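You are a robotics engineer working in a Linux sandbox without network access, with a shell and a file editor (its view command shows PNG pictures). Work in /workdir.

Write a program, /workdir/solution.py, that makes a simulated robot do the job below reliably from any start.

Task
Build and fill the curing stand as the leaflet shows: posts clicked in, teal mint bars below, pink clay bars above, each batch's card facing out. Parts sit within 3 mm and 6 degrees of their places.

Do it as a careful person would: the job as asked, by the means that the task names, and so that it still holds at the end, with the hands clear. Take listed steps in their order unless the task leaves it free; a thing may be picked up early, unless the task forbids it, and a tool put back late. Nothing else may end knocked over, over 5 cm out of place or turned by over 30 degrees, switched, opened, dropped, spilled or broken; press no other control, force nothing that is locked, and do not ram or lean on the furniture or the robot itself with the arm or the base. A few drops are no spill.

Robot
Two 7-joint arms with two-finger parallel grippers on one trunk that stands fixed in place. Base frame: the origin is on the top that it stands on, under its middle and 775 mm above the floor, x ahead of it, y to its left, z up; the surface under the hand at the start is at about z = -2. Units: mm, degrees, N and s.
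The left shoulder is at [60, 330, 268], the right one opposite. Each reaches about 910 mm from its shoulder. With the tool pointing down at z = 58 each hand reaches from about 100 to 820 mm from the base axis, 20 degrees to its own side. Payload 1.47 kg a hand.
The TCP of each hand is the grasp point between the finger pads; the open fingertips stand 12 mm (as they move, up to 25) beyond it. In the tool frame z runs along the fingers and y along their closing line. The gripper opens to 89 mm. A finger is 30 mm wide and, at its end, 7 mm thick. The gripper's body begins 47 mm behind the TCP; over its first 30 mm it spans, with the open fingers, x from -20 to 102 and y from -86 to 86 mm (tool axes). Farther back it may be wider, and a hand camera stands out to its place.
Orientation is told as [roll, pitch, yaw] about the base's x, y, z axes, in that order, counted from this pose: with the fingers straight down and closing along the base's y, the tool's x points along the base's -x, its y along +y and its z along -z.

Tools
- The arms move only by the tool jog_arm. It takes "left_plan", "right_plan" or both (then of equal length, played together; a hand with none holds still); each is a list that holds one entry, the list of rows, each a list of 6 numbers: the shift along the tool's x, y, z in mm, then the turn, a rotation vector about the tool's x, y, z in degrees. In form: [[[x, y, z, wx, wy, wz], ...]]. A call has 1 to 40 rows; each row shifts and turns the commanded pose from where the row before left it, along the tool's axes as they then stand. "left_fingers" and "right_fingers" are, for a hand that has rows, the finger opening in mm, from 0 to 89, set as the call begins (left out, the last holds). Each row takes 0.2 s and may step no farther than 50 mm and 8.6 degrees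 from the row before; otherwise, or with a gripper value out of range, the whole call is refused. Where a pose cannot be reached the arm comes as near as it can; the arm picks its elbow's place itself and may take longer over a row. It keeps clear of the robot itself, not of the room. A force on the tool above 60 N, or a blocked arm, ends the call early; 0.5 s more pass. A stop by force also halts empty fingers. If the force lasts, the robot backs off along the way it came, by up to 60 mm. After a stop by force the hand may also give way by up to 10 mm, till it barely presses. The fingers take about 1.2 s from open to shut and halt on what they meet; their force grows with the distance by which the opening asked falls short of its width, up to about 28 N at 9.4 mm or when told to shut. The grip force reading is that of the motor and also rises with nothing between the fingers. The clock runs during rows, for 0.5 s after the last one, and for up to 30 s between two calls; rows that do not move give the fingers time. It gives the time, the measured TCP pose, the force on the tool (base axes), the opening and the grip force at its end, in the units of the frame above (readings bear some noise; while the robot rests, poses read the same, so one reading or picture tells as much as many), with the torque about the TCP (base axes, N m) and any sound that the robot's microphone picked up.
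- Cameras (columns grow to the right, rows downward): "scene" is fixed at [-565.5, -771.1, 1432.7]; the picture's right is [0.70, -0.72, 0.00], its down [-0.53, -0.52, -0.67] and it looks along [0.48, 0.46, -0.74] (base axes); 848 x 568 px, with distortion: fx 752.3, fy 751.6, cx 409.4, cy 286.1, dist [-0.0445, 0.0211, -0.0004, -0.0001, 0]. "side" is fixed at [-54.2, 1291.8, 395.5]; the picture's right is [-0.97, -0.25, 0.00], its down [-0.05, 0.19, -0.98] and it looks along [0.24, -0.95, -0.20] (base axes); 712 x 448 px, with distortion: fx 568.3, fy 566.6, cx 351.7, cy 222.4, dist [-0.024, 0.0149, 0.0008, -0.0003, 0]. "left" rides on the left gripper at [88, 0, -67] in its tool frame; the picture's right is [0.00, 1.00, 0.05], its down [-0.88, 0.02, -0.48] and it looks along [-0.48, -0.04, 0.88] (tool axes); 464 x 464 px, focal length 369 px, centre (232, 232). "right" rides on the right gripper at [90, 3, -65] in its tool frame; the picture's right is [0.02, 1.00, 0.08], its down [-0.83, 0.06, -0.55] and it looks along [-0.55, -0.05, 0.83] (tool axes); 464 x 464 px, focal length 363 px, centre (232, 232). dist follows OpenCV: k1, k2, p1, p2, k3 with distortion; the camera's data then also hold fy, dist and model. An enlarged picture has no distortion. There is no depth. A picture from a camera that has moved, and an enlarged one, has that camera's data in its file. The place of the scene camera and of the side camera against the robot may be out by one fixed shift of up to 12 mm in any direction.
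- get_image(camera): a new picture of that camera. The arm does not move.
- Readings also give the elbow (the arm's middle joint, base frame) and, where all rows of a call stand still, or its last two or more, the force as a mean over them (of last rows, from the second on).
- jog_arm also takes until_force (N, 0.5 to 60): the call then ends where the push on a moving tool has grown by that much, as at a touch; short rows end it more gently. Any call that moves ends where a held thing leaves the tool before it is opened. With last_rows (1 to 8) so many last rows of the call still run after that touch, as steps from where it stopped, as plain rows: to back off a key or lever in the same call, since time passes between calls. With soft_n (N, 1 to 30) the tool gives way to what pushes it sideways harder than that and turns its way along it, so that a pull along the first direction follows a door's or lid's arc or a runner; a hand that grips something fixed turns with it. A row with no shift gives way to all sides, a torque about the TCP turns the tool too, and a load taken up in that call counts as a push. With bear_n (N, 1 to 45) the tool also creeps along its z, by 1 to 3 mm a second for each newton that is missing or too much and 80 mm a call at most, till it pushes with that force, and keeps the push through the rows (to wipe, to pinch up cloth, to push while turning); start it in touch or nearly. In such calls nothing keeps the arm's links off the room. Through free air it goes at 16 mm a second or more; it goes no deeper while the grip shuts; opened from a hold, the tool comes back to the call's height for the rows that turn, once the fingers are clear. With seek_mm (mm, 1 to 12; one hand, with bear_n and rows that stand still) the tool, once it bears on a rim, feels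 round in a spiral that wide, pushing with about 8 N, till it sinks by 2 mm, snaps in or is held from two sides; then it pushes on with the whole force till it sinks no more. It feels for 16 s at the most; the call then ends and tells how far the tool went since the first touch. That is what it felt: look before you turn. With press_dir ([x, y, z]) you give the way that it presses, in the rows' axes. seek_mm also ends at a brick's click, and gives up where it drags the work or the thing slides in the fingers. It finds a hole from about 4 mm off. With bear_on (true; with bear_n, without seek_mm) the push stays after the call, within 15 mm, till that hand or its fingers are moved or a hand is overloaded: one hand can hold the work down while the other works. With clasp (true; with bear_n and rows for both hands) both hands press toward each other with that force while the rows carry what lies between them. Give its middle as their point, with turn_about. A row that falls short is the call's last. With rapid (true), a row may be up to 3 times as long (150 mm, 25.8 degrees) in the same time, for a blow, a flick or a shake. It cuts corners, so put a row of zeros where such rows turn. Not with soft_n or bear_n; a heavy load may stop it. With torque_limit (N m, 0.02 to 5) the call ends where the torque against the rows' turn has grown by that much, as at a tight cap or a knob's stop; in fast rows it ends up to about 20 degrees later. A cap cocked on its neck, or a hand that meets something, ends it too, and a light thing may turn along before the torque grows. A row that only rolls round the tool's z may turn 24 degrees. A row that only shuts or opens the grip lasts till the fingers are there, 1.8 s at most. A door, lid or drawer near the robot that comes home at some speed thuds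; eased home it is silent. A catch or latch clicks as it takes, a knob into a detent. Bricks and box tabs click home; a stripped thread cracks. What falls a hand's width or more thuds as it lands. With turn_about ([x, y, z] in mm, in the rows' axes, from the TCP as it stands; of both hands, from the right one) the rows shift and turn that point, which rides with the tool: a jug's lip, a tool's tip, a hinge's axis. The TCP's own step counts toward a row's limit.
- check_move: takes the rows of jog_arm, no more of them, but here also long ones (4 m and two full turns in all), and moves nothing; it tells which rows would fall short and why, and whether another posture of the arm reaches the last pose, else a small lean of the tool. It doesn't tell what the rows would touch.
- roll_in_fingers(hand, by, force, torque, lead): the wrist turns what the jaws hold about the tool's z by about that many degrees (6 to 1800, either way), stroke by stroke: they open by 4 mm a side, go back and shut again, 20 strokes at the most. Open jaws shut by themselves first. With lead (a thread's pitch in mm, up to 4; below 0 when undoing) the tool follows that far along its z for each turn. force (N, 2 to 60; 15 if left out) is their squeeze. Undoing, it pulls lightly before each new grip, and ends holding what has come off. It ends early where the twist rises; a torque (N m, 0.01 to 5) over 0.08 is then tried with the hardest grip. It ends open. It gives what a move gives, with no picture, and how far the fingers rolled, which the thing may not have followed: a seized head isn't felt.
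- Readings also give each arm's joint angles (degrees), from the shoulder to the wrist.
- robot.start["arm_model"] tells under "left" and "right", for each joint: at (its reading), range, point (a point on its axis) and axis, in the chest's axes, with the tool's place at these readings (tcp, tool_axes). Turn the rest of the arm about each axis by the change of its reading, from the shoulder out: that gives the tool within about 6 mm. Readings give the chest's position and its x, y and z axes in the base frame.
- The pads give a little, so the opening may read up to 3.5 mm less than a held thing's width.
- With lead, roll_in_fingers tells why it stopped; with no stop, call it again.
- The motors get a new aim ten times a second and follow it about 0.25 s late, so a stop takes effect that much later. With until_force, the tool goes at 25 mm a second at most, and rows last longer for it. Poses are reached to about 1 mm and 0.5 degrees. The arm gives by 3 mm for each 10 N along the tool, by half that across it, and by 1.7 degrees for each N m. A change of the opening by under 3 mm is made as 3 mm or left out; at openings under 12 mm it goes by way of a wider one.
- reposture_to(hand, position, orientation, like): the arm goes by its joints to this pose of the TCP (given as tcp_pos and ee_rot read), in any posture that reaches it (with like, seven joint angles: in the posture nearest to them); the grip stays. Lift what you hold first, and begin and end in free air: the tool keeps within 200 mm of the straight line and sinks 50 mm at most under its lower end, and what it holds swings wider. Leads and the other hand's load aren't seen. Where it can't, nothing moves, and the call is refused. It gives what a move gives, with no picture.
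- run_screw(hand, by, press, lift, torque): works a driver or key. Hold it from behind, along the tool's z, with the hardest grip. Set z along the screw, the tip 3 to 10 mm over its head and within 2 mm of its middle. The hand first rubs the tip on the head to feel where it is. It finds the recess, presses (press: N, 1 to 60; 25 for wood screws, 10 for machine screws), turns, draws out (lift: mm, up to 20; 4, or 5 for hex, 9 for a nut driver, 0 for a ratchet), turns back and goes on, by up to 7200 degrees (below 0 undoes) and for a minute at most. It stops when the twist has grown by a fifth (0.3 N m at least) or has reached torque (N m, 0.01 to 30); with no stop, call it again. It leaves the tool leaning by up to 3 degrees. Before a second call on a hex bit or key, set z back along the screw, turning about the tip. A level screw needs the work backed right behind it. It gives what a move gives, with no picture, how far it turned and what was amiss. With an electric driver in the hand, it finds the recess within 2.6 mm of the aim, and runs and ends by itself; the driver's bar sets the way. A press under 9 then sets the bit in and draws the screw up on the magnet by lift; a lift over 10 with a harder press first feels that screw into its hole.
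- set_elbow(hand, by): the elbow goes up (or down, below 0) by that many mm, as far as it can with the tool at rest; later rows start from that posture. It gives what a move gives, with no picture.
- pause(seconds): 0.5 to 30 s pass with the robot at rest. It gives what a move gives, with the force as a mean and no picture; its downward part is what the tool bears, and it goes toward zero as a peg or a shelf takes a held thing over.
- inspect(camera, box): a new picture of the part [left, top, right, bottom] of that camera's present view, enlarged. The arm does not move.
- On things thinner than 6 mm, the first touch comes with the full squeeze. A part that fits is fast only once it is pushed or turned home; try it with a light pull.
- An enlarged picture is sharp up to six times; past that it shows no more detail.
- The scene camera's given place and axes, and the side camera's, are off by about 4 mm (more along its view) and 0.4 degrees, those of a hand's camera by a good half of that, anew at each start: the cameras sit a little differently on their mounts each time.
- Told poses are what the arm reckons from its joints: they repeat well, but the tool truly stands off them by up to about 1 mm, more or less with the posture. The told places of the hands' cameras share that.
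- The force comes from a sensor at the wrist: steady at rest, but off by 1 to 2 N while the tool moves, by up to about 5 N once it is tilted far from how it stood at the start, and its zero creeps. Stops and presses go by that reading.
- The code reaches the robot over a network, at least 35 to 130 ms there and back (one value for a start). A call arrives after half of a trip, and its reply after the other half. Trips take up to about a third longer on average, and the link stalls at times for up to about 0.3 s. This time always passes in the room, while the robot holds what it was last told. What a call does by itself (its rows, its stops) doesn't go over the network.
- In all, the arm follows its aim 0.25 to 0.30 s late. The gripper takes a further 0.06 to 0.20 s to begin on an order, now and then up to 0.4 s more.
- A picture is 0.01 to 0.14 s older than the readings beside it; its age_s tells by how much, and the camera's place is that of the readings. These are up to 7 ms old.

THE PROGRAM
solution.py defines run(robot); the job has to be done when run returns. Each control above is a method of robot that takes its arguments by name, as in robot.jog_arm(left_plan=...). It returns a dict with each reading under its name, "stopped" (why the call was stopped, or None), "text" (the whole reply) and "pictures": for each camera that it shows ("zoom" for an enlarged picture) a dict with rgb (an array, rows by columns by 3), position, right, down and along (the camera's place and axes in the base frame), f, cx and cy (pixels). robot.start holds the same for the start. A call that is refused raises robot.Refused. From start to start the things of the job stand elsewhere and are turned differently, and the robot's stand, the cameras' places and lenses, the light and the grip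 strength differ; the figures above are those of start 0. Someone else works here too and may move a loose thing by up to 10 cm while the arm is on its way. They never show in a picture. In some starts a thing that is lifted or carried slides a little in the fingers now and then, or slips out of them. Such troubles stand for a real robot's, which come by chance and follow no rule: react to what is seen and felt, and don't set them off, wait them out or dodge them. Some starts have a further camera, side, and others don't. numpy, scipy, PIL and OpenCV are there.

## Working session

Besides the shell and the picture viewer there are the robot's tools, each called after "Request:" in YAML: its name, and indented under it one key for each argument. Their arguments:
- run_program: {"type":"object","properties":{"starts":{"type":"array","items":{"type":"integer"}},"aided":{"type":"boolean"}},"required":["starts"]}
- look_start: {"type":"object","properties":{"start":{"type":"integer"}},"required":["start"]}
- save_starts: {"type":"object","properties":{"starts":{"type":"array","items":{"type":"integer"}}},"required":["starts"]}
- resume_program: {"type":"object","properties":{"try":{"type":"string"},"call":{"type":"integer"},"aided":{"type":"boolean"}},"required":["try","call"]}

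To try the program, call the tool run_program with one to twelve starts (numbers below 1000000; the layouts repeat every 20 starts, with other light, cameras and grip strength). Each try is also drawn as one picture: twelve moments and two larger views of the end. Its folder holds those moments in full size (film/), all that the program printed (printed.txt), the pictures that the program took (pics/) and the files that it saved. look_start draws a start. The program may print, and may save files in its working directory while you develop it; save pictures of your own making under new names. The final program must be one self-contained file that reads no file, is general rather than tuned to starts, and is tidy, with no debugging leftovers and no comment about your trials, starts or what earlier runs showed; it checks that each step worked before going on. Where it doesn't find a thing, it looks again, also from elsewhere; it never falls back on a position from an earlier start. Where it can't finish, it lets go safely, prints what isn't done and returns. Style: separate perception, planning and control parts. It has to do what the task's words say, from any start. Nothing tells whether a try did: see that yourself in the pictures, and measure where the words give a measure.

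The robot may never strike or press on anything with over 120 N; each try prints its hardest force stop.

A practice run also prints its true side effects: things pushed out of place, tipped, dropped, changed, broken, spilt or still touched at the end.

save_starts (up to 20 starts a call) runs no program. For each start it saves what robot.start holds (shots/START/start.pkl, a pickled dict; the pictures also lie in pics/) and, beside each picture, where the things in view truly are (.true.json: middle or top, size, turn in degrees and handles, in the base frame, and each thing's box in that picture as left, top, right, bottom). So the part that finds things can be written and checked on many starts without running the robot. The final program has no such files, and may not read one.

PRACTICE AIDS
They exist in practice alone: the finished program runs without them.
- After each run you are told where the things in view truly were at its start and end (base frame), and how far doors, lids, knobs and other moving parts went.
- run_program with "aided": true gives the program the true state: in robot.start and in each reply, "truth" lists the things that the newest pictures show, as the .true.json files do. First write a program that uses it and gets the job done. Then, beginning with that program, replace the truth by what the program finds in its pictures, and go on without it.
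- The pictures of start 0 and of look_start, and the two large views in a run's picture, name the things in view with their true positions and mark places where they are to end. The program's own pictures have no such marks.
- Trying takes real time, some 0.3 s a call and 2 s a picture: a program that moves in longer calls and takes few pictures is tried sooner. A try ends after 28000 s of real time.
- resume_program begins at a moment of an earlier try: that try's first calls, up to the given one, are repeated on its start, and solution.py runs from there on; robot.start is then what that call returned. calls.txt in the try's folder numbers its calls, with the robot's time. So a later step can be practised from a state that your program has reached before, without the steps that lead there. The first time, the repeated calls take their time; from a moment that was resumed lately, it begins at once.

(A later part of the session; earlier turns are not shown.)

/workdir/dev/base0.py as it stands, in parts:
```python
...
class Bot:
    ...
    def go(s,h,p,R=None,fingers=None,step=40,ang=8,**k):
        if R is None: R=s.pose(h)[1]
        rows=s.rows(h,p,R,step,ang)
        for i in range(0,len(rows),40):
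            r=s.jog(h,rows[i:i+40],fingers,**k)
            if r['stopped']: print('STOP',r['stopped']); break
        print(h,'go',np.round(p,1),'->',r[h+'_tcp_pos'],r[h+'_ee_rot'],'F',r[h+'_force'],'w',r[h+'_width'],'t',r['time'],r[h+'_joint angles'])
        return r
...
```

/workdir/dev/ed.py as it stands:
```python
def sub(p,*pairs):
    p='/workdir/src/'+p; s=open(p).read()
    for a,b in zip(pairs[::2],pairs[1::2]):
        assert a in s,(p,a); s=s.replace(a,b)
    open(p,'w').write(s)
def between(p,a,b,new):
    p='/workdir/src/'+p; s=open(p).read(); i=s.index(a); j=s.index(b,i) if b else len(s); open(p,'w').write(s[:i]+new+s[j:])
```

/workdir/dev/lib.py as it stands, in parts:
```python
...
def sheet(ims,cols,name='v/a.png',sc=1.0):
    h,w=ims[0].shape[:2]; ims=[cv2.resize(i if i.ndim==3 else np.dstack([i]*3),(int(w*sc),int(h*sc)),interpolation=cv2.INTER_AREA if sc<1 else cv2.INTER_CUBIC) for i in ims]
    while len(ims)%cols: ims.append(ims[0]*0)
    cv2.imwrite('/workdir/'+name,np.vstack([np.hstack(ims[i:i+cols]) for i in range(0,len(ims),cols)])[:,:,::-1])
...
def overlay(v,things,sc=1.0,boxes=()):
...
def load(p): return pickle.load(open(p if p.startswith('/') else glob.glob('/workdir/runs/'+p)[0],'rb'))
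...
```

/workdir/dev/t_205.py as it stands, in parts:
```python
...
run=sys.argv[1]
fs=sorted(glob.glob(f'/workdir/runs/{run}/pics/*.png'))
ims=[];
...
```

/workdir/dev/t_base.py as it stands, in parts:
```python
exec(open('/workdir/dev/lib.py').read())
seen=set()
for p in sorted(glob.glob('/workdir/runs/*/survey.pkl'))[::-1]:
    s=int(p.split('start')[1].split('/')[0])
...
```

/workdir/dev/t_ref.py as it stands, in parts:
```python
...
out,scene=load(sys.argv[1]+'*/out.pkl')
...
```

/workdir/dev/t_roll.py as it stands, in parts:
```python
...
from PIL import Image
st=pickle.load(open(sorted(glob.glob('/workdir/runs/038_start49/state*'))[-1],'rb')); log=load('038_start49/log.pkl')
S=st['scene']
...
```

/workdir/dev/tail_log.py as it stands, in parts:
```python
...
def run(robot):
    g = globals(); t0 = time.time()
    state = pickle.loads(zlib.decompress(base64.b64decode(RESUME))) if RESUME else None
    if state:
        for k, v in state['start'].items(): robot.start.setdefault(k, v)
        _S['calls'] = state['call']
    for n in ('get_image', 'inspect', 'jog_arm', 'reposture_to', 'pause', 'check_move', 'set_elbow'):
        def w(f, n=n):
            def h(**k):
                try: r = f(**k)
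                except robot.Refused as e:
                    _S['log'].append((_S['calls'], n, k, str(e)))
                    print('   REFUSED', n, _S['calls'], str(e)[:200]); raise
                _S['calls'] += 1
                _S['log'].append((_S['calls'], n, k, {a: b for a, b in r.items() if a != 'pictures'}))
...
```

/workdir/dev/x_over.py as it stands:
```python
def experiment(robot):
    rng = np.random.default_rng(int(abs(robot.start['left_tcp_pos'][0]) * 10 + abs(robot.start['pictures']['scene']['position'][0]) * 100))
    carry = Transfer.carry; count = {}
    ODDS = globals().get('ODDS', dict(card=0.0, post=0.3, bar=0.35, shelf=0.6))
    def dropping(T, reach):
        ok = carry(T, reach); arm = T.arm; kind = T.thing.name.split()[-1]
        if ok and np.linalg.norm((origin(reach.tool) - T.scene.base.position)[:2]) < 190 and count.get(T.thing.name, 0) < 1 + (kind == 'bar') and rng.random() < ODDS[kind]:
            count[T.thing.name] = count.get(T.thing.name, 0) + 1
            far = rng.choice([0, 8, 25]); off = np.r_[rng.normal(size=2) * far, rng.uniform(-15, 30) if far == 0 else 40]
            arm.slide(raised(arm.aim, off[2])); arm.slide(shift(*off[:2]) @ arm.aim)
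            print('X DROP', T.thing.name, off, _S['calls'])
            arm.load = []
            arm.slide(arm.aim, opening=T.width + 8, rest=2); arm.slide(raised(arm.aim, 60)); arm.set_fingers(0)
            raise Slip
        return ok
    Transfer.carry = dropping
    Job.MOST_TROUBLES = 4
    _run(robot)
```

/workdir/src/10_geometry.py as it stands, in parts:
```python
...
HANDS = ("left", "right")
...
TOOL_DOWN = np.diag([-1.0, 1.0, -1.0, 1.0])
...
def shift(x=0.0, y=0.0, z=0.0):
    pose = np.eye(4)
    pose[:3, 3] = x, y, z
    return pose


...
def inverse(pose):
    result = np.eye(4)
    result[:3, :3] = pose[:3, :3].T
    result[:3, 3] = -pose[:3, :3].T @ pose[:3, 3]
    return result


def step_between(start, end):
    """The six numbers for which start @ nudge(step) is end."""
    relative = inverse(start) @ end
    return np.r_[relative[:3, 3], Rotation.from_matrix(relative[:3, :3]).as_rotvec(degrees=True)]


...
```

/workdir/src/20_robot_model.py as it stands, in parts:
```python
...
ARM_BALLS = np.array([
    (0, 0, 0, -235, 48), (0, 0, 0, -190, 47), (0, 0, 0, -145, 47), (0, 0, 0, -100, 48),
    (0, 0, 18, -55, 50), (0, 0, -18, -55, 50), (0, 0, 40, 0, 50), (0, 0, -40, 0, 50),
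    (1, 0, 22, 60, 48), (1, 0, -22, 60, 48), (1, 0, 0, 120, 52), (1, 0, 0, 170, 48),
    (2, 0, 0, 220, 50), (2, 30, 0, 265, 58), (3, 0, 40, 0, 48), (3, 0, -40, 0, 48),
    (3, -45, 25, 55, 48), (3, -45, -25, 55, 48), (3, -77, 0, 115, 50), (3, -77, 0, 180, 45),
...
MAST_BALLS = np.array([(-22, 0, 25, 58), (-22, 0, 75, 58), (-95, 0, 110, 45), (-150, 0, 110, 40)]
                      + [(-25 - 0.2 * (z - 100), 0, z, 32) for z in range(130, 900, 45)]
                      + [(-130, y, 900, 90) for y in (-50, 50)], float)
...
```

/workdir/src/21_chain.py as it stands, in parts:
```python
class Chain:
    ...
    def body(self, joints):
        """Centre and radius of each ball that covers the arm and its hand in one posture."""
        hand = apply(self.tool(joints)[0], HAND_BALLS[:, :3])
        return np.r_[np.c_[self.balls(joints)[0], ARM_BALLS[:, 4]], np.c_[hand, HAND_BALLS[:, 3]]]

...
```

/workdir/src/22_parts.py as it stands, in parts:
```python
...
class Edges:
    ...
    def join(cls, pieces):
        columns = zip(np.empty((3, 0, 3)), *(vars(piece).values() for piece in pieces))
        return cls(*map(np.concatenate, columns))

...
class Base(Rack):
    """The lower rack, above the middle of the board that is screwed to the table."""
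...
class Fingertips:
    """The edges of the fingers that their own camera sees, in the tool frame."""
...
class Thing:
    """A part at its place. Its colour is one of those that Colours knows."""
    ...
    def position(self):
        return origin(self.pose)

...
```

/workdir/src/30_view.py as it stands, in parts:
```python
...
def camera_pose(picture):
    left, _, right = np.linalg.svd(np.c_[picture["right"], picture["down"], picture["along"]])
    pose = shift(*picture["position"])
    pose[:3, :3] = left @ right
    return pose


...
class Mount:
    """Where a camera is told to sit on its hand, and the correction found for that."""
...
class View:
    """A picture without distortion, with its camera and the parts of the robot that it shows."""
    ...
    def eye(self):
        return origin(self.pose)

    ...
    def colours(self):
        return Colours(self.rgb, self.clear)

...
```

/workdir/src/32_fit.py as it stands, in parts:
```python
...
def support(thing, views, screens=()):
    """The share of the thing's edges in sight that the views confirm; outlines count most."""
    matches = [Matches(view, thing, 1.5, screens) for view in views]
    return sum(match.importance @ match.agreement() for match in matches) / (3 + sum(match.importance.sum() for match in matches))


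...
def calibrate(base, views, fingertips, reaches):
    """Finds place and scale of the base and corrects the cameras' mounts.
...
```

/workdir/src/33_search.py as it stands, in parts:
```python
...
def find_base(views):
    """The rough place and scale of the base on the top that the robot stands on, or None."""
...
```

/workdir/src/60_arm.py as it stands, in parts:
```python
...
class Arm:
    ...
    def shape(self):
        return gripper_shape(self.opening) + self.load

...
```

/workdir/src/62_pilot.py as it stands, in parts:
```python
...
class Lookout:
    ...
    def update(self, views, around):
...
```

View /workdir/v/a.png

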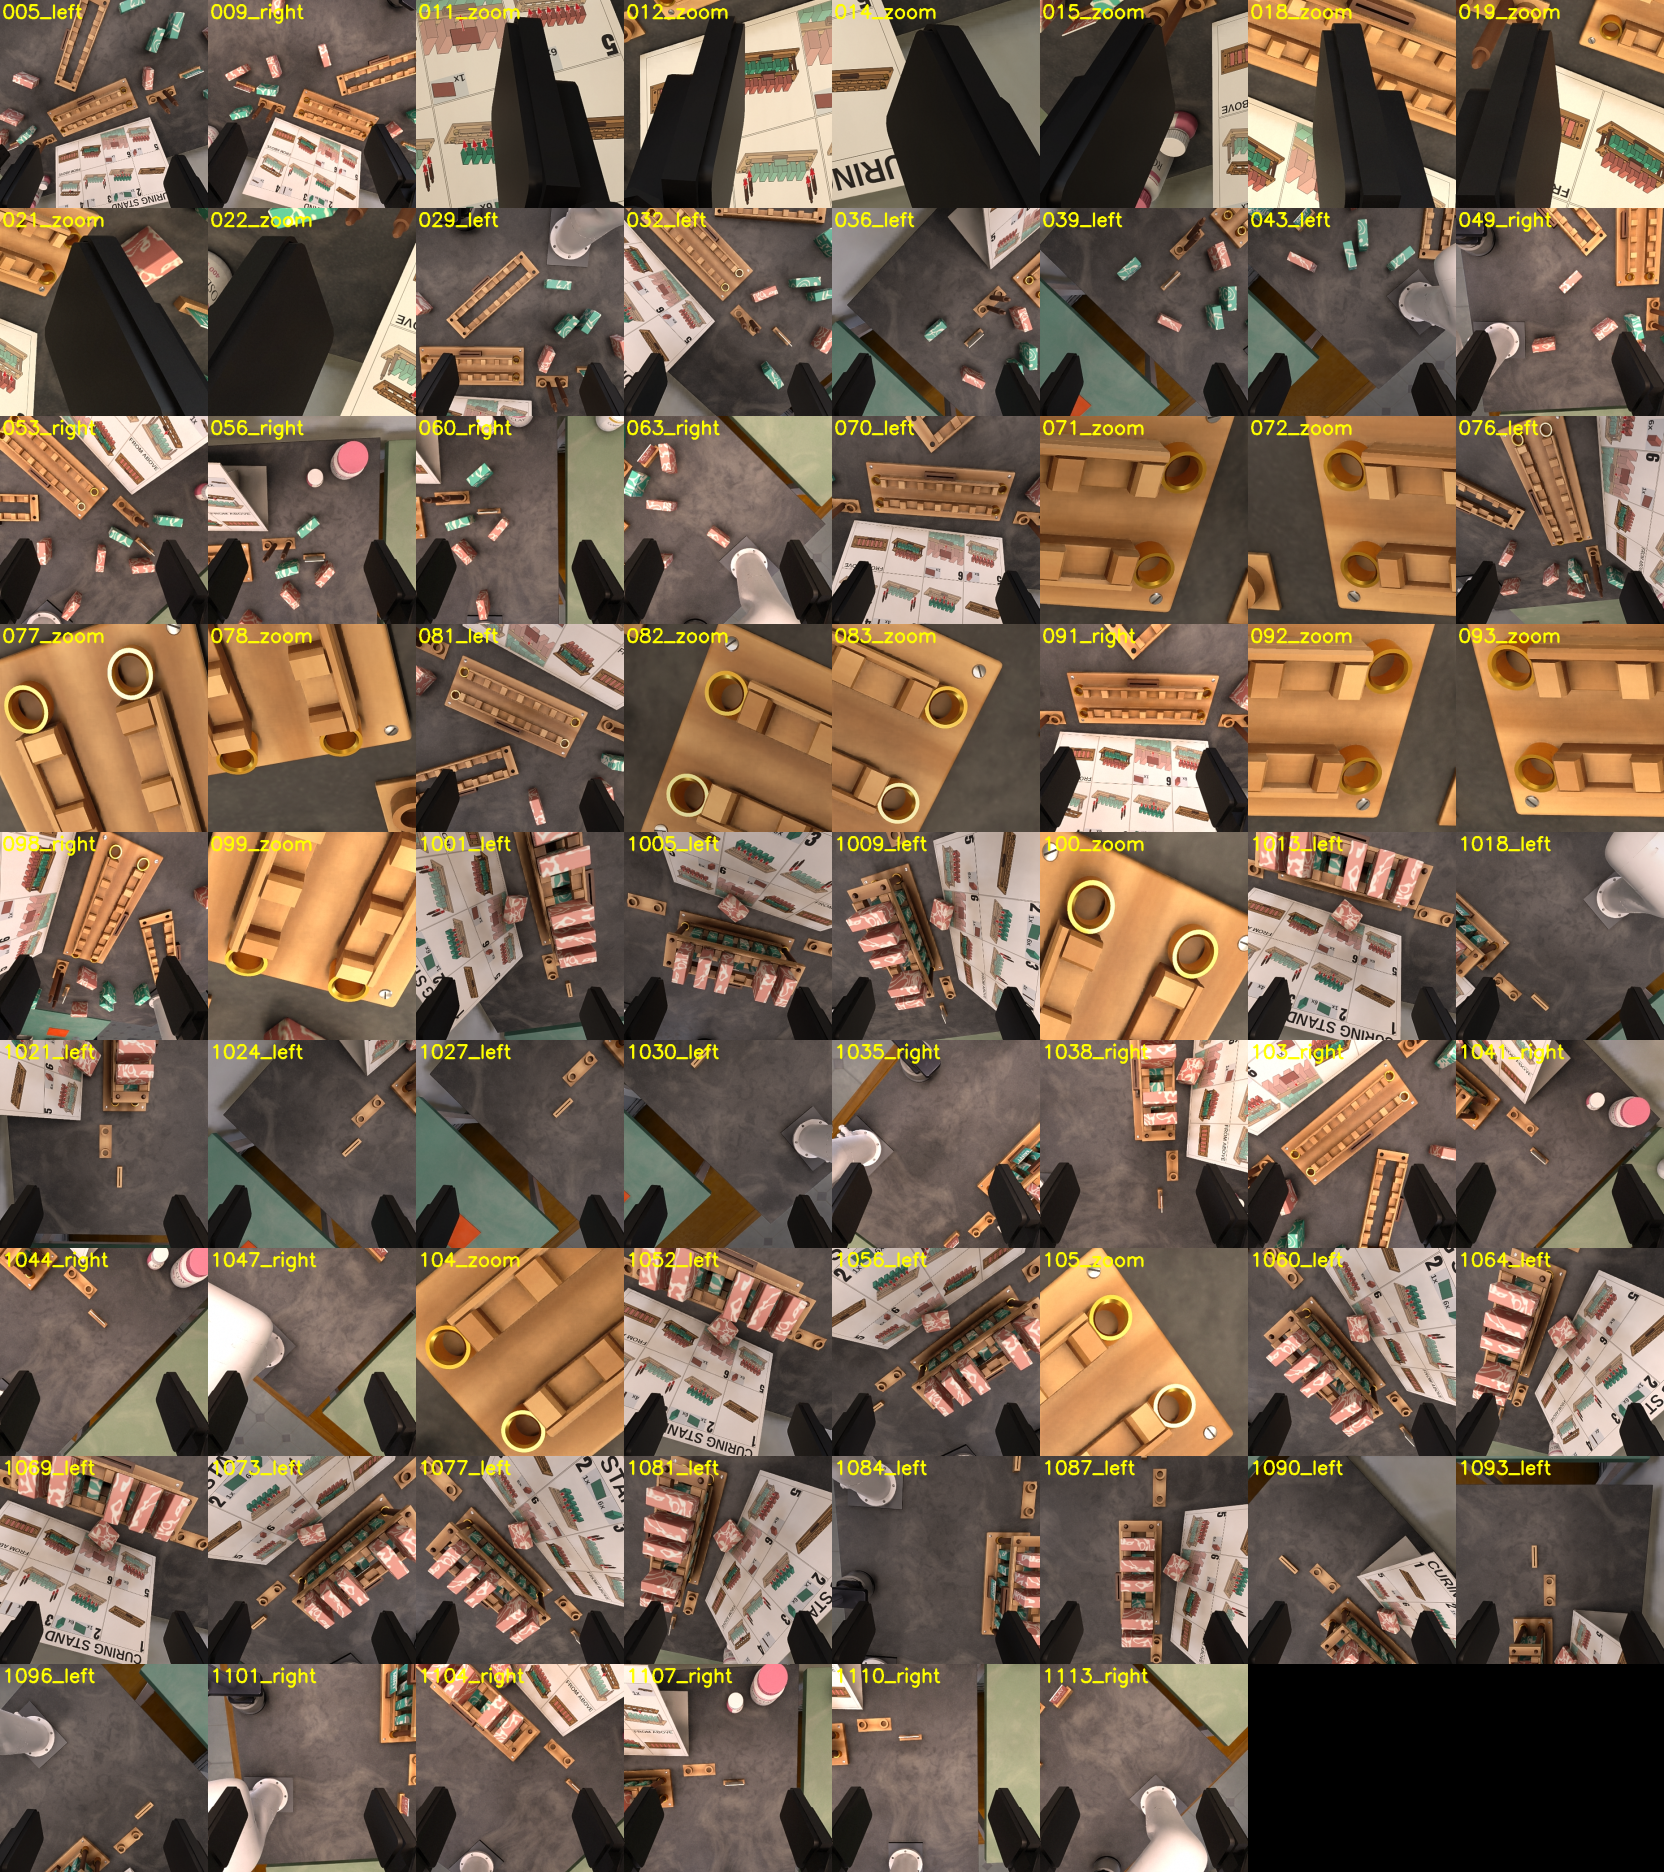

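```bash
cd /workdir && cat > dev/replay.py <<'E'
exec(open('/workdir/dev/lib.py').read())
import json
def replay(run,upto=10**6,start=0):
    """views of a logged run: list of (call, kind, hand, view)"""
    L=load(run+'/log.pkl'); R={}; mounts={}; out=[]
    def pose(h):
        p=shift(*R[h+'_tcp_pos']); p[:3,:3]=Rotation.from_euler('xyz',R[h+'_ee_rot'],degrees=True).as_matrix(); return p@TOOL_DOWN
    files=sorted(glob.glob(f'/workdir/runs/{run}/pics/*.png'),key=lambda f:int(os.path.basename(f).split('_')[0]))
    files=[f for f in files if not os.path.basename(f).startswith('000')]
    for c,n,k,r in L:
        if isinstance(r,str): continue
        if c>upto: break
        R.update(r)
        if n in('get_image','inspect') and k['camera'] in HANDS:
            h=k['camera']; f=files.pop(0)
            if h in mounts and c<start: continue
            pic=json.load(open(f[:-4]+'.json')); pic['rgb']=cv2.imread(f)[:,:,::-1]
            if h not in mounts: mounts[h]=Mount(inverse(pose(h))@camera_pose(pic)); continue
            balls=np.concatenate([CHAINS[a].body(np.array(R[a+'_joint angles']))[:len(ARM_BALLS) if a==h else None] for a in HANDS]+[MAST_BALLS])
            v=View(pic,balls,mounts[h],R[h+'_width']); v.call=c; v.kind=n; v.hand=h; out.append(v)
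    return out,mounts
def cal_views(run):
    first=min(int(os.path.basename(f)[5:9]) for f in glob.glob(f'/workdir/runs/{run}/state*.pkl')) if glob.glob(f'/workdir/runs/{run}/state*.pkl') else 999
    V,mounts=replay(run,first)
    Z=[v for v in V if v.kind=='inspect']; wide=[v for v in V if v.kind!='inspect']
    tips=[]
    for v in Z[:8]:
        o=v.opening; v.opening=None; v.robot_balls=[]; tips.append((v,Thing('fingers',Fingertips(o),'',v.tool)))
    return wide,Z[8:],tips,mounts
E
cat > dev/t_cal2.py <<'E'
exec(open('/workdir/dev/replay.py').read())
wide,close,tips,mounts=cal_views(sys.argv[1])
def rep(tag,b,cl):
    print(tag,b.position,b.shape.scale.round(3).tolist(),[step_between(np.eye(4),m.correction) for m in mounts.values()],[round(support(b,[v for v in cl if v.mount is m]),2) for m in mounts.values()],[round(support(t,[v]),2) for v,t in tips])
print([v.call for v in wide],[v.call for v in close])
b=find_base(wide[:2]); rep('raw',b,close[:12])
b=calibrate(b,wide[:2],tips,(10,6,3,1.5)); rep('first',b,close[:12])
for nw,nc in ((18,12),(25,26),(32,40)):
    b1=calibrate(b,wide[:nw],tips,(10,6,3)); rep('wide',b1,close[:nc])
    b2=calibrate(b1,wide[:nw]+close[:nc],tips,(3,1.5,1)); rep('close',b2,close[:nc])
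    if nw==18: sheet([overlay(v,[b2]) for v in close[:12]]+[overlay(v,[t]) for v,t in tips],5,sc=.75)
    for m in mounts.values(): m.correction=np.eye(4)
E
python3 dev/t_cal2.py 041_start202
```

```text
Traceback (most recent call last):
  File "/workdir/dev/t_cal2.py", line 2, in <module>
    wide,close,tips,mounts=cal_views(sys.argv[1])
                           ~~~~~~~~~^^^^^^^^^^^^^
  File "<string>", line 24, in cal_views
  File "<string>", line 18, in replay
  File "<string>", line 7, in pose
KeyError: 'left_tcp_pos'
```

View /workdir/v/a.png

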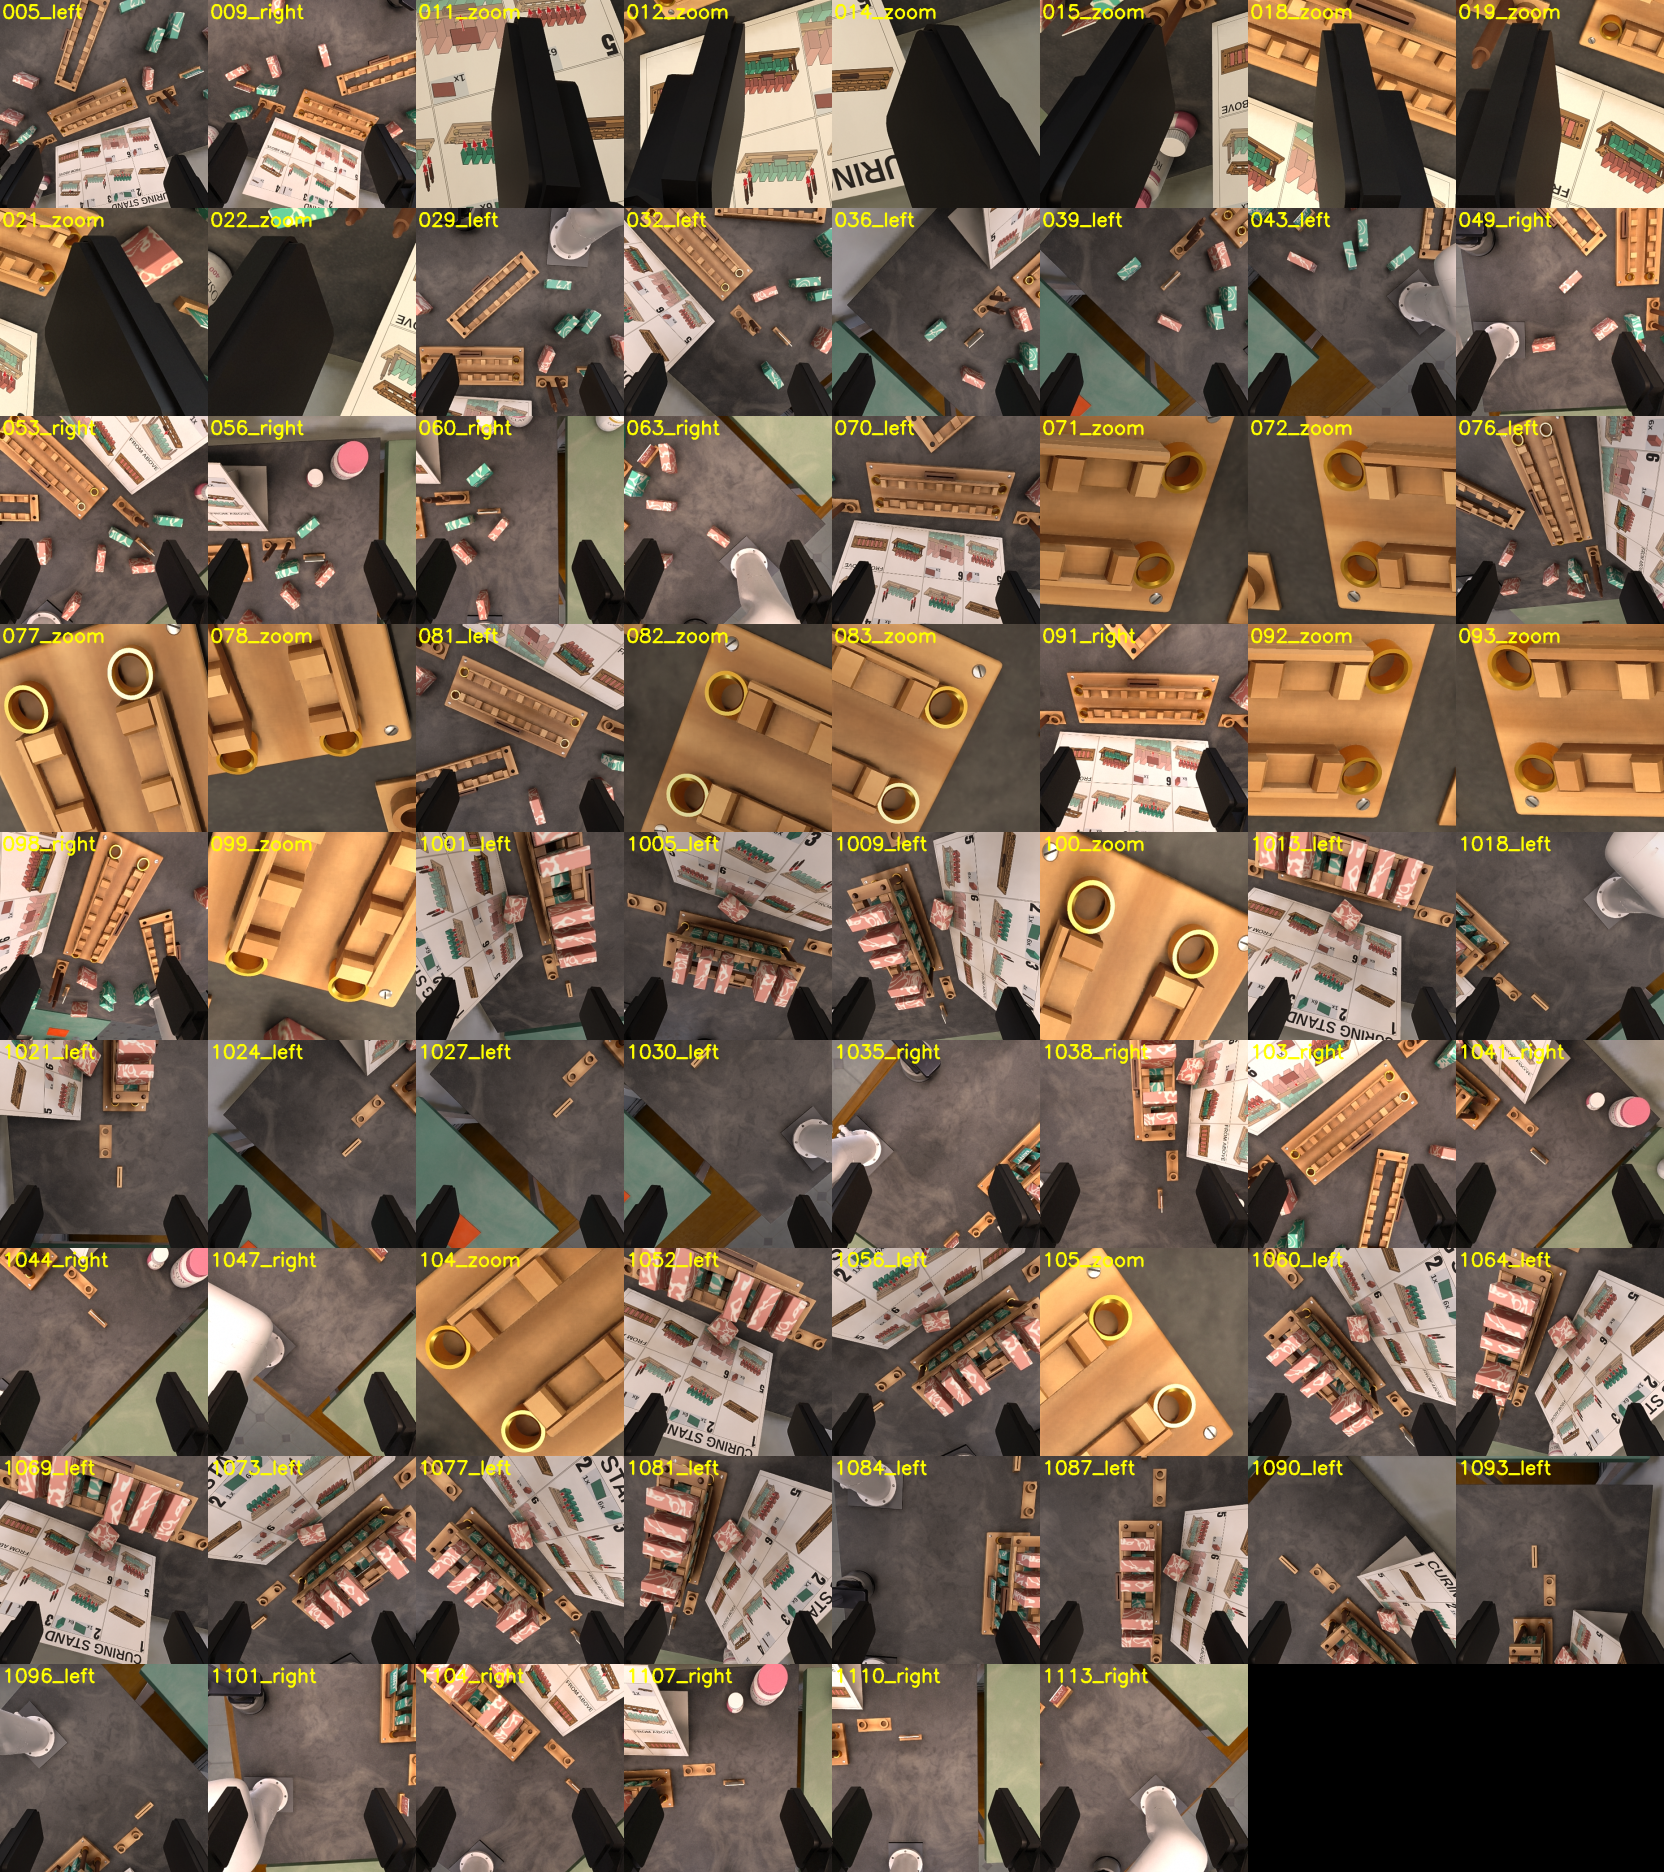

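```bash
cd /workdir && python3 - <<'E'
exec(open('/workdir/dev/ed.py').read())
s=open('dev/replay.py').read()
s=s.replace("            if h not in mounts: mounts[h]=Mount(inverse(pose(h))@camera_pose(pic)); continue\n","            if h+'_tcp_pos' not in R: continue\n            if h not in mounts: mounts[h]=Mount(inverse(pose(h))@camera_pose(pic))\n")
open('dev/replay.py','w').write(s)
E
python3 dev/t_cal2.py 041_start202
```

```text
[5, 8, 25, 28, 31, 34, 37, 42, 45, 48, 51, 54, 59, 64, 69, 77, 82, 87, 95, 100, 105, 113, 118, 123, 128, 136, 141, 146, 151, 159, 164, 169] [60, 61, 65, 66, 70, 71, 78, 79, 83, 84, 88, 89, 96, 97, 101, 102, 106, 107, 114, 115, 119, 120, 124, 125, 129, 130, 137, 138, 142, 143, 147, 148, 152, 153, 160, 161, 165, 166, 170, 171]
raw [497.   39.    8.8] [1.02, 1.02, 1.0] [array([0., 0., 0., 0., 0., 0.]), array([0., 0., 0., 0., 0., 0.])] [np.float64(0.34), np.float64(0.39)] [np.float64(0.41), np.float64(0.58), np.float64(0.2), np.float64(0.68), np.float64(0.49), np.float64(0.33), np.float64(0.17), np.float64(0.12)]
first [498.31  38.87  12.75] [1.009, 1.009, 0.946] [array([ 1.21, -0.55, -2.54, -0.43, -0.02, -0.03]), array([ 3.68, -0.83,  2.83, -0.24, -0.06,  0.02])] [np.float64(0.45), np.float64(0.51)] [np.float64(0.73), np.float64(0.72), np.float64(0.72), np.float64(0.72), np.float64(0.66), np.float64(0.7), np.float64(0.75), np.float64(0.73)]
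wide [494.97  39.59   8.79] [1.011, 1.011, 1.018] [array([ 1.06,  0.55, -2.95,  0.11, -0.01, -0.18]), array([ 3.26, -0.01,  2.8 ,  0.11,  0.11, -0.07])] [np.float64(0.78), np.float64(0.88)] [np.float64(0.72), np.float64(0.72), np.float64(0.73), np.float64(0.72), np.float64(0.67), np.float64(0.71), np.float64(0.75), np.float64(0.73)]
close [495.01  39.48   7.94] [1.012, 1.012, 1.089] [array([ 1.06,  0.33, -3.14,  0.07, -0.01, -0.2 ]), array([ 3.25, -0.27,  2.72,  0.07,  0.13, -0.03])] [np.float64(0.84), np.float64(0.9)] [np.float64(0.72), np.float64(0.72), np.float64(0.73), np.float64(0.71), np.float64(0.67), np.float64(0.7), np.float64(0.75), np.float64(0.73)]
wide [495.1   39.55   8.55] [1.012, 1.012, 1.02] [array([ 0.98,  0.55, -2.97,  0.12,  0.01, -0.2 ]), array([ 3.25, -0.07,  2.82,  0.09,  0.12, -0.05])] [np.float64(0.75), np.float64(0.9)] [np.float64(0.73), np.float64(0.72), np.float64(0.73), np.float64(0.72), np.float64(0.67), np.float64(0.71), np.float64(0.75), np.float64(0.73)]
close [495.02  39.46   7.84] [1.012, 1.012, 1.09] [array([ 1.01,  0.31, -3.18,  0.06,  0.01, -0.2 ]), array([ 3.2 , -0.24,  2.79,  0.08,  0.16, -0.01])] [np.float64(0.82), np.float64(0.92)] [np.float64(0.72), np.float64(0.71), np.float64(0.73), np.float64(0.71), np.float64(0.67), np.float64(0.7), np.float64(0.75), np.float64(0.73)]
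wide [495.01  39.44   8.51] [1.012, 1.012, 1.024] [array([ 1.01,  0.59, -3.01,  0.14,  0.01, -0.18]), array([3.31, 0.01, 2.82, 0.13, 0.1 , 0.  ])] [np.float64(0.79), np.float64(0.9)] [np.float64(0.72), np.float64(0.72), np.float64(0.73), np.float64(0.72), np.float64(0.67), np.float64(0.71), np.float64(0.75), np.float64(0.73)]
close [494.97  39.43   7.78] [1.012, 1.012, 1.091] [array([ 0.97,  0.34, -3.24,  0.09,  0.03, -0.21]), array([ 3.19, -0.24,  2.8 ,  0.09,  0.16, -0.01])] [np.float64(0.85), np.float64(0.93)] [np.float64(0.72), np.float64(0.71), np.float64(0.73), np.float64(0.71), np.float64(0.67), np.float64(0.7), np.float64(0.75), np.float64(0.73)]
```

```bash
cd /workdir && cat > dev/t_cal3.py <<'E'
exec(open('/workdir/dev/replay.py').read())
runs=[p.split('/')[-2] for p in sorted(glob.glob('/workdir/runs/0[34]*/log.pkl')) if os.path.exists(p.replace('log.pkl','survey.pkl')) or '041_start205' in p]
for run in runs[int(sys.argv[1])::2]:
    wide,close,tips,mounts=cal_views(run)
    if len(wide)>20: wide=wide[:18]; close=[v for v in close if v.call<wide[-1].call+3]
    out=[]; r=find_base(wide); t=time.process_time()
    for zs in (0.92,1.0,1.12):
        for m in mounts.values(): m.correction=np.eye(4)
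        s=r.shape.scale[0]-0.02
        b=Thing('base',Base(np.array([s,s,zs])),'wood',r.pose)
        b=calibrate(calibrate(b,wide,tips,(10,6,3)),wide+close,tips,(3,1.5,1))
        out.append('%s %.3f %.3f [%.2f %.2f]'%(b.position.round(1),b.shape.scale[0],b.shape.scale[2],*[support(b,[v for v in close if v.mount is m]) for m in mounts.values()]))
    print(run,' | '.join(out),'%.1fs'%(time.process_time()-t),flush=True)
E
(python3 dev/t_cal3.py 0 > /tmp/b0 2>&1 &) ; python3 dev/t_cal3.py 1; sleep 8; cat /tmp/b0
```

```text
037_start102 [494.9  39.1   7.4] 1.012 1.084 [0.97 0.95] | [494.9  39.1   7.4] 1.012 1.084 [0.97 0.95] | [494.9  39.1   7.4] 1.012 1.084 [0.97 0.95] 16.2s
037_start106 [380.6  65.5   5.7] 0.906 1.020 [0.97 0.97] | [380.6  65.5   5.7] 0.906 1.020 [0.97 0.97] | [380.6  65.5   5.7] 0.906 1.021 [0.97 0.97] 14.8s
037_start111 [458.8 188.    9. ] 1.020 1.134 [0.93 0.87] | [458.8 188.    9. ] 1.020 1.134 [0.94 0.87] | [458.8 188.    9. ] 1.020 1.134 [0.93 0.87] 9.7s
037_start117 [482.9 103.1   8. ] 0.986 1.116 [0.97 0.95] | [482.9 103.1   8. ] 0.986 1.116 [0.97 0.95] | [482.9 103.1   8. ] 0.986 1.116 [0.97 0.95] 26.9s
038_start47 [502.6  43.   13. ] 0.995 0.990 [0.64 0.72] | [502.6  43.   12.9] 0.995 0.991 [0.63 0.73] | [502.6  43.   13. ] 0.995 0.992 [0.63 0.72] 10.7s
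038_start50 [501.    5.6  13.7] 1.038 1.047 [0.90 0.94] | [501.    5.6  13.7] 1.038 1.047 [0.90 0.94] | [501.    5.6  13.7] 1.038 1.047 [0.90 0.94] 11.1s
038_start53 [457.4 -16.2  10.8] 0.969 1.114 [0.94 0.96] | [457.4 -16.2  10.8] 0.969 1.113 [0.94 0.95] | [457.4 -16.2  10.8] 0.969 1.114 [0.94 0.95] 13.1s
038_start59 [ 499.9 -199.     8.1] 0.985 1.076 [0.95 0.96] | [ 499.9 -199.     8.1] 0.985 1.076 [0.95 0.96] | [ 499.9 -199.1    8.1] 0.985 1.076 [0.95 0.96] 16.4s
040_start203 [ 472.3 -176.7    3.3] 0.954 0.993 [0.91 0.95] | [ 472.3 -176.7    3.3] 0.954 0.993 [0.91 0.95] | [ 472.3 -176.7    3.3] 0.954 0.993 [0.91 0.95] 20.9s
040_start210 [499.8   5.7  12.8] 1.037 1.049 [0.95 0.95] | [499.8   5.7  12.8] 1.037 1.049 [0.95 0.95] | [499.8   5.7  12.8] 1.037 1.049 [0.95 0.95] 11.4s
040_start213 [456.3 -16.9  11.4] 0.968 1.110 [0.92 0.96] | [456.4 -16.9  11.4] 0.968 1.110 [0.92 0.96] | [456.3 -16.9  11.4] 0.968 1.110 [0.92 0.96] 5.6s
040_start216 [484.  -68.4   9.2] 1.034 1.035 [0.95 0.97] | [484.  -68.4   9.2] 1.034 1.035 [0.94 0.97] | [484.  -68.4   9.2] 1.034 1.036 [0.95 0.97] 16.0s
041_start201 [445.9  26.5   5.8] 1.027 1.081 [0.95 0.85] | [445.9  26.5   5.9] 1.027 1.080 [0.95 0.85] | [445.9  26.5   5.9] 1.027 1.080 [0.95 0.85] 13.0s
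041_start204 [399.4 151.3  12.4] 0.864 0.966 [0.92 0.93] | [399.4 151.3  12.4] 0.864 0.965 [0.92 0.93] | [399.4 151.3  12.4] 0.864 0.965 [0.92 0.93] 6.4s
041_start209 [ 517.8 -128.9    7.1] 1.051 1.048 [0.93 0.95] | [ 517.8 -128.9    7.1] 1.051 1.048 [0.93 0.95] | [ 517.8 -128.9    7.1] 1.051 1.048 [0.93 0.95] 13.0s
041_start218 [494.8 -64.7  11.9] 1.001 1.019 [0.96 0.95] | [494.8 -64.7  11.9] 1.001 1.019 [0.96 0.95] | [494.8 -64.7  11.9] 1.001 1.019 [0.96 0.96] 7.3s
037_start101 [444.8  25.5   6.8] 1.026 1.072 [0.96 0.94] | [444.8  25.5   6.8] 1.026 1.073 [0.96 0.94] | [444.8  25.5   6.8] 1.026 1.072 [0.96 0.94] 16.3s
037_start104 [400.2 152.2  11.9] 0.867 0.970 [0.94 0.94] | [400.2 152.2  11.9] 0.867 0.970 [0.94 0.94] | [400.2 152.2  11.9] 0.867 0.970 [0.94 0.94] 15.4s
037_start108 [448.6  18.7   4. ] 1.044 0.985 [0.95 0.95] | [448.6  18.7   4. ] 1.044 0.985 [0.95 0.95] | [448.6  18.7   4. ] 1.044 0.985 [0.95 0.95] 9.7s
037_start115 [480.7   4.7  10.4] 0.988 1.064 [0.95 0.95] | [480.7   4.7  10.4] 0.988 1.064 [0.95 0.95] | [480.7   4.7  10.4] 0.988 1.064 [0.95 0.95] 26.7s
038_start43 [ 471.9 -176.9    4.7] 0.953 0.989 [0.97 0.97] | [ 471.9 -176.9    4.7] 0.953 0.990 [0.97 0.97] | [ 471.9 -176.9    4.7] 0.953 0.990 [0.97 0.97] 11.5s
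038_start49 [ 516.5 -128.     7.1] 1.049 1.051 [0.96 0.96] | [ 516.5 -128.     7.1] 1.049 1.051 [0.96 0.96] | [ 516.5 -128.     7.1] 1.049 1.052 [0.96 0.96] 11.3s
038_start52 [436.  -72.1   7.6] 0.935 0.996 [0.87 0.88] | [436.  -72.1   7.6] 0.935 0.996 [0.86 0.88] | [436.  -72.1   7.6] 0.935 0.996 [0.86 0.88] 8.8s
038_start58 [494.4 -64.6  11.2] 1.002 1.022 [0.87 0.94] | [494.4 -64.6  11.2] 1.002 1.022 [0.87 0.94] | [494.4 -64.6  11.2] 1.002 1.021 [0.88 0.94] 14.3s
040_start200 [389.9  51.3  11.3] 0.901 1.028 [0.91 0.83] | [389.9  51.3  11.3] 0.901 1.027 [0.90 0.83] | [389.9  51.3  11.3] 0.901 1.027 [0.90 0.83] 16.2s
040_start207 [502.9  41.5  10. ] 1.001 0.998 [0.97 0.95] | [502.9  41.5  10. ] 1.001 0.998 [0.97 0.95] | [502.9  41.5  10.1] 1.001 0.999 [0.97 0.95] 13.7s
040_start212 [435.2 -70.4   7.4] 0.935 0.996 [0.93 0.94] | [435.2 -70.4   7.3] 0.935 0.996 [0.93 0.94] | [435.2 -70.4   7.3] 0.935 0.996 [0.93 0.94] 12.9s
040_start214 [407.8 141.4  11.8] 0.987 0.981 [0.94 0.95] | [407.8 141.4  11.8] 0.987 0.981 [0.94 0.95] | [407.8 141.4  11.8] 0.987 0.981 [0.94 0.95] 7.4s
040_start218 [494.9 -64.7  12. ] 1.002 1.020 [0.96 0.96] | [494.9 -64.7  12.1] 1.002 1.020 [0.96 0.96] | [494.9 -64.7  12.1] 1.002 1.020 [0.96 0.96] 14.6s
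041_start202 [495.   39.5   8. ] 1.011 1.089 [0.84 0.91] | [495.   39.5   8. ] 1.011 1.089 [0.84 0.91] | [495.   39.5   8. ] 1.011 1.089 [0.84 0.91] 12.0s
041_start205 [414.2 191.7  12.3] 0.922 0.913 [0.97 0.96] | [414.2 191.7  12.3] 0.922 0.913 [0.97 0.96] | [414.2 191.7  12.3] 0.922 0.913 [0.97 0.96] 12.8s
041_start214 [407.8 141.4  11.7] 0.988 0.983 [0.94 0.95] | [407.8 141.4  11.7] 0.988 0.983 [0.94 0.95] | [407.8 141.4  11.7] 0.988 0.983 [0.94 0.95] 8.4s
041_start219 [ 499.  -199.9    7.2] 0.987 1.080 [0.94 0.94] | [ 499.  -199.9    7.2] 0.987 1.081 [0.94 0.94] | [ 499.  -199.9    7.2] 0.987 1.081 [0.94 0.95] 5.8s
```

```bash
cd /workdir && cat > dev/t_cal4.py <<'E'
exec(open('/workdir/dev/replay.py').read())
wide,close,tips,mounts=cal_views(sys.argv[1])
b=find_base(wide)
b=calibrate(calibrate(b,wide,tips,(10,6,3)),wide+close,tips,(3,1.5,1))
print([round(float(support(b,[v])),2) for v in close])
sheet([overlay(v,[b]) for v in close[::3][:4]]+[np.uint8(255*v.colours().wood) for v in close[::3][:4]],4,sc=.8)
E
python3 dev/t_cal4.py 038_start47
```

```text
[0.87, 0.65, 0.57, 0.66, 0.49, 0.41, 0.67, 0.6, 0.6, 0.83, 0.76, 0.71]
```

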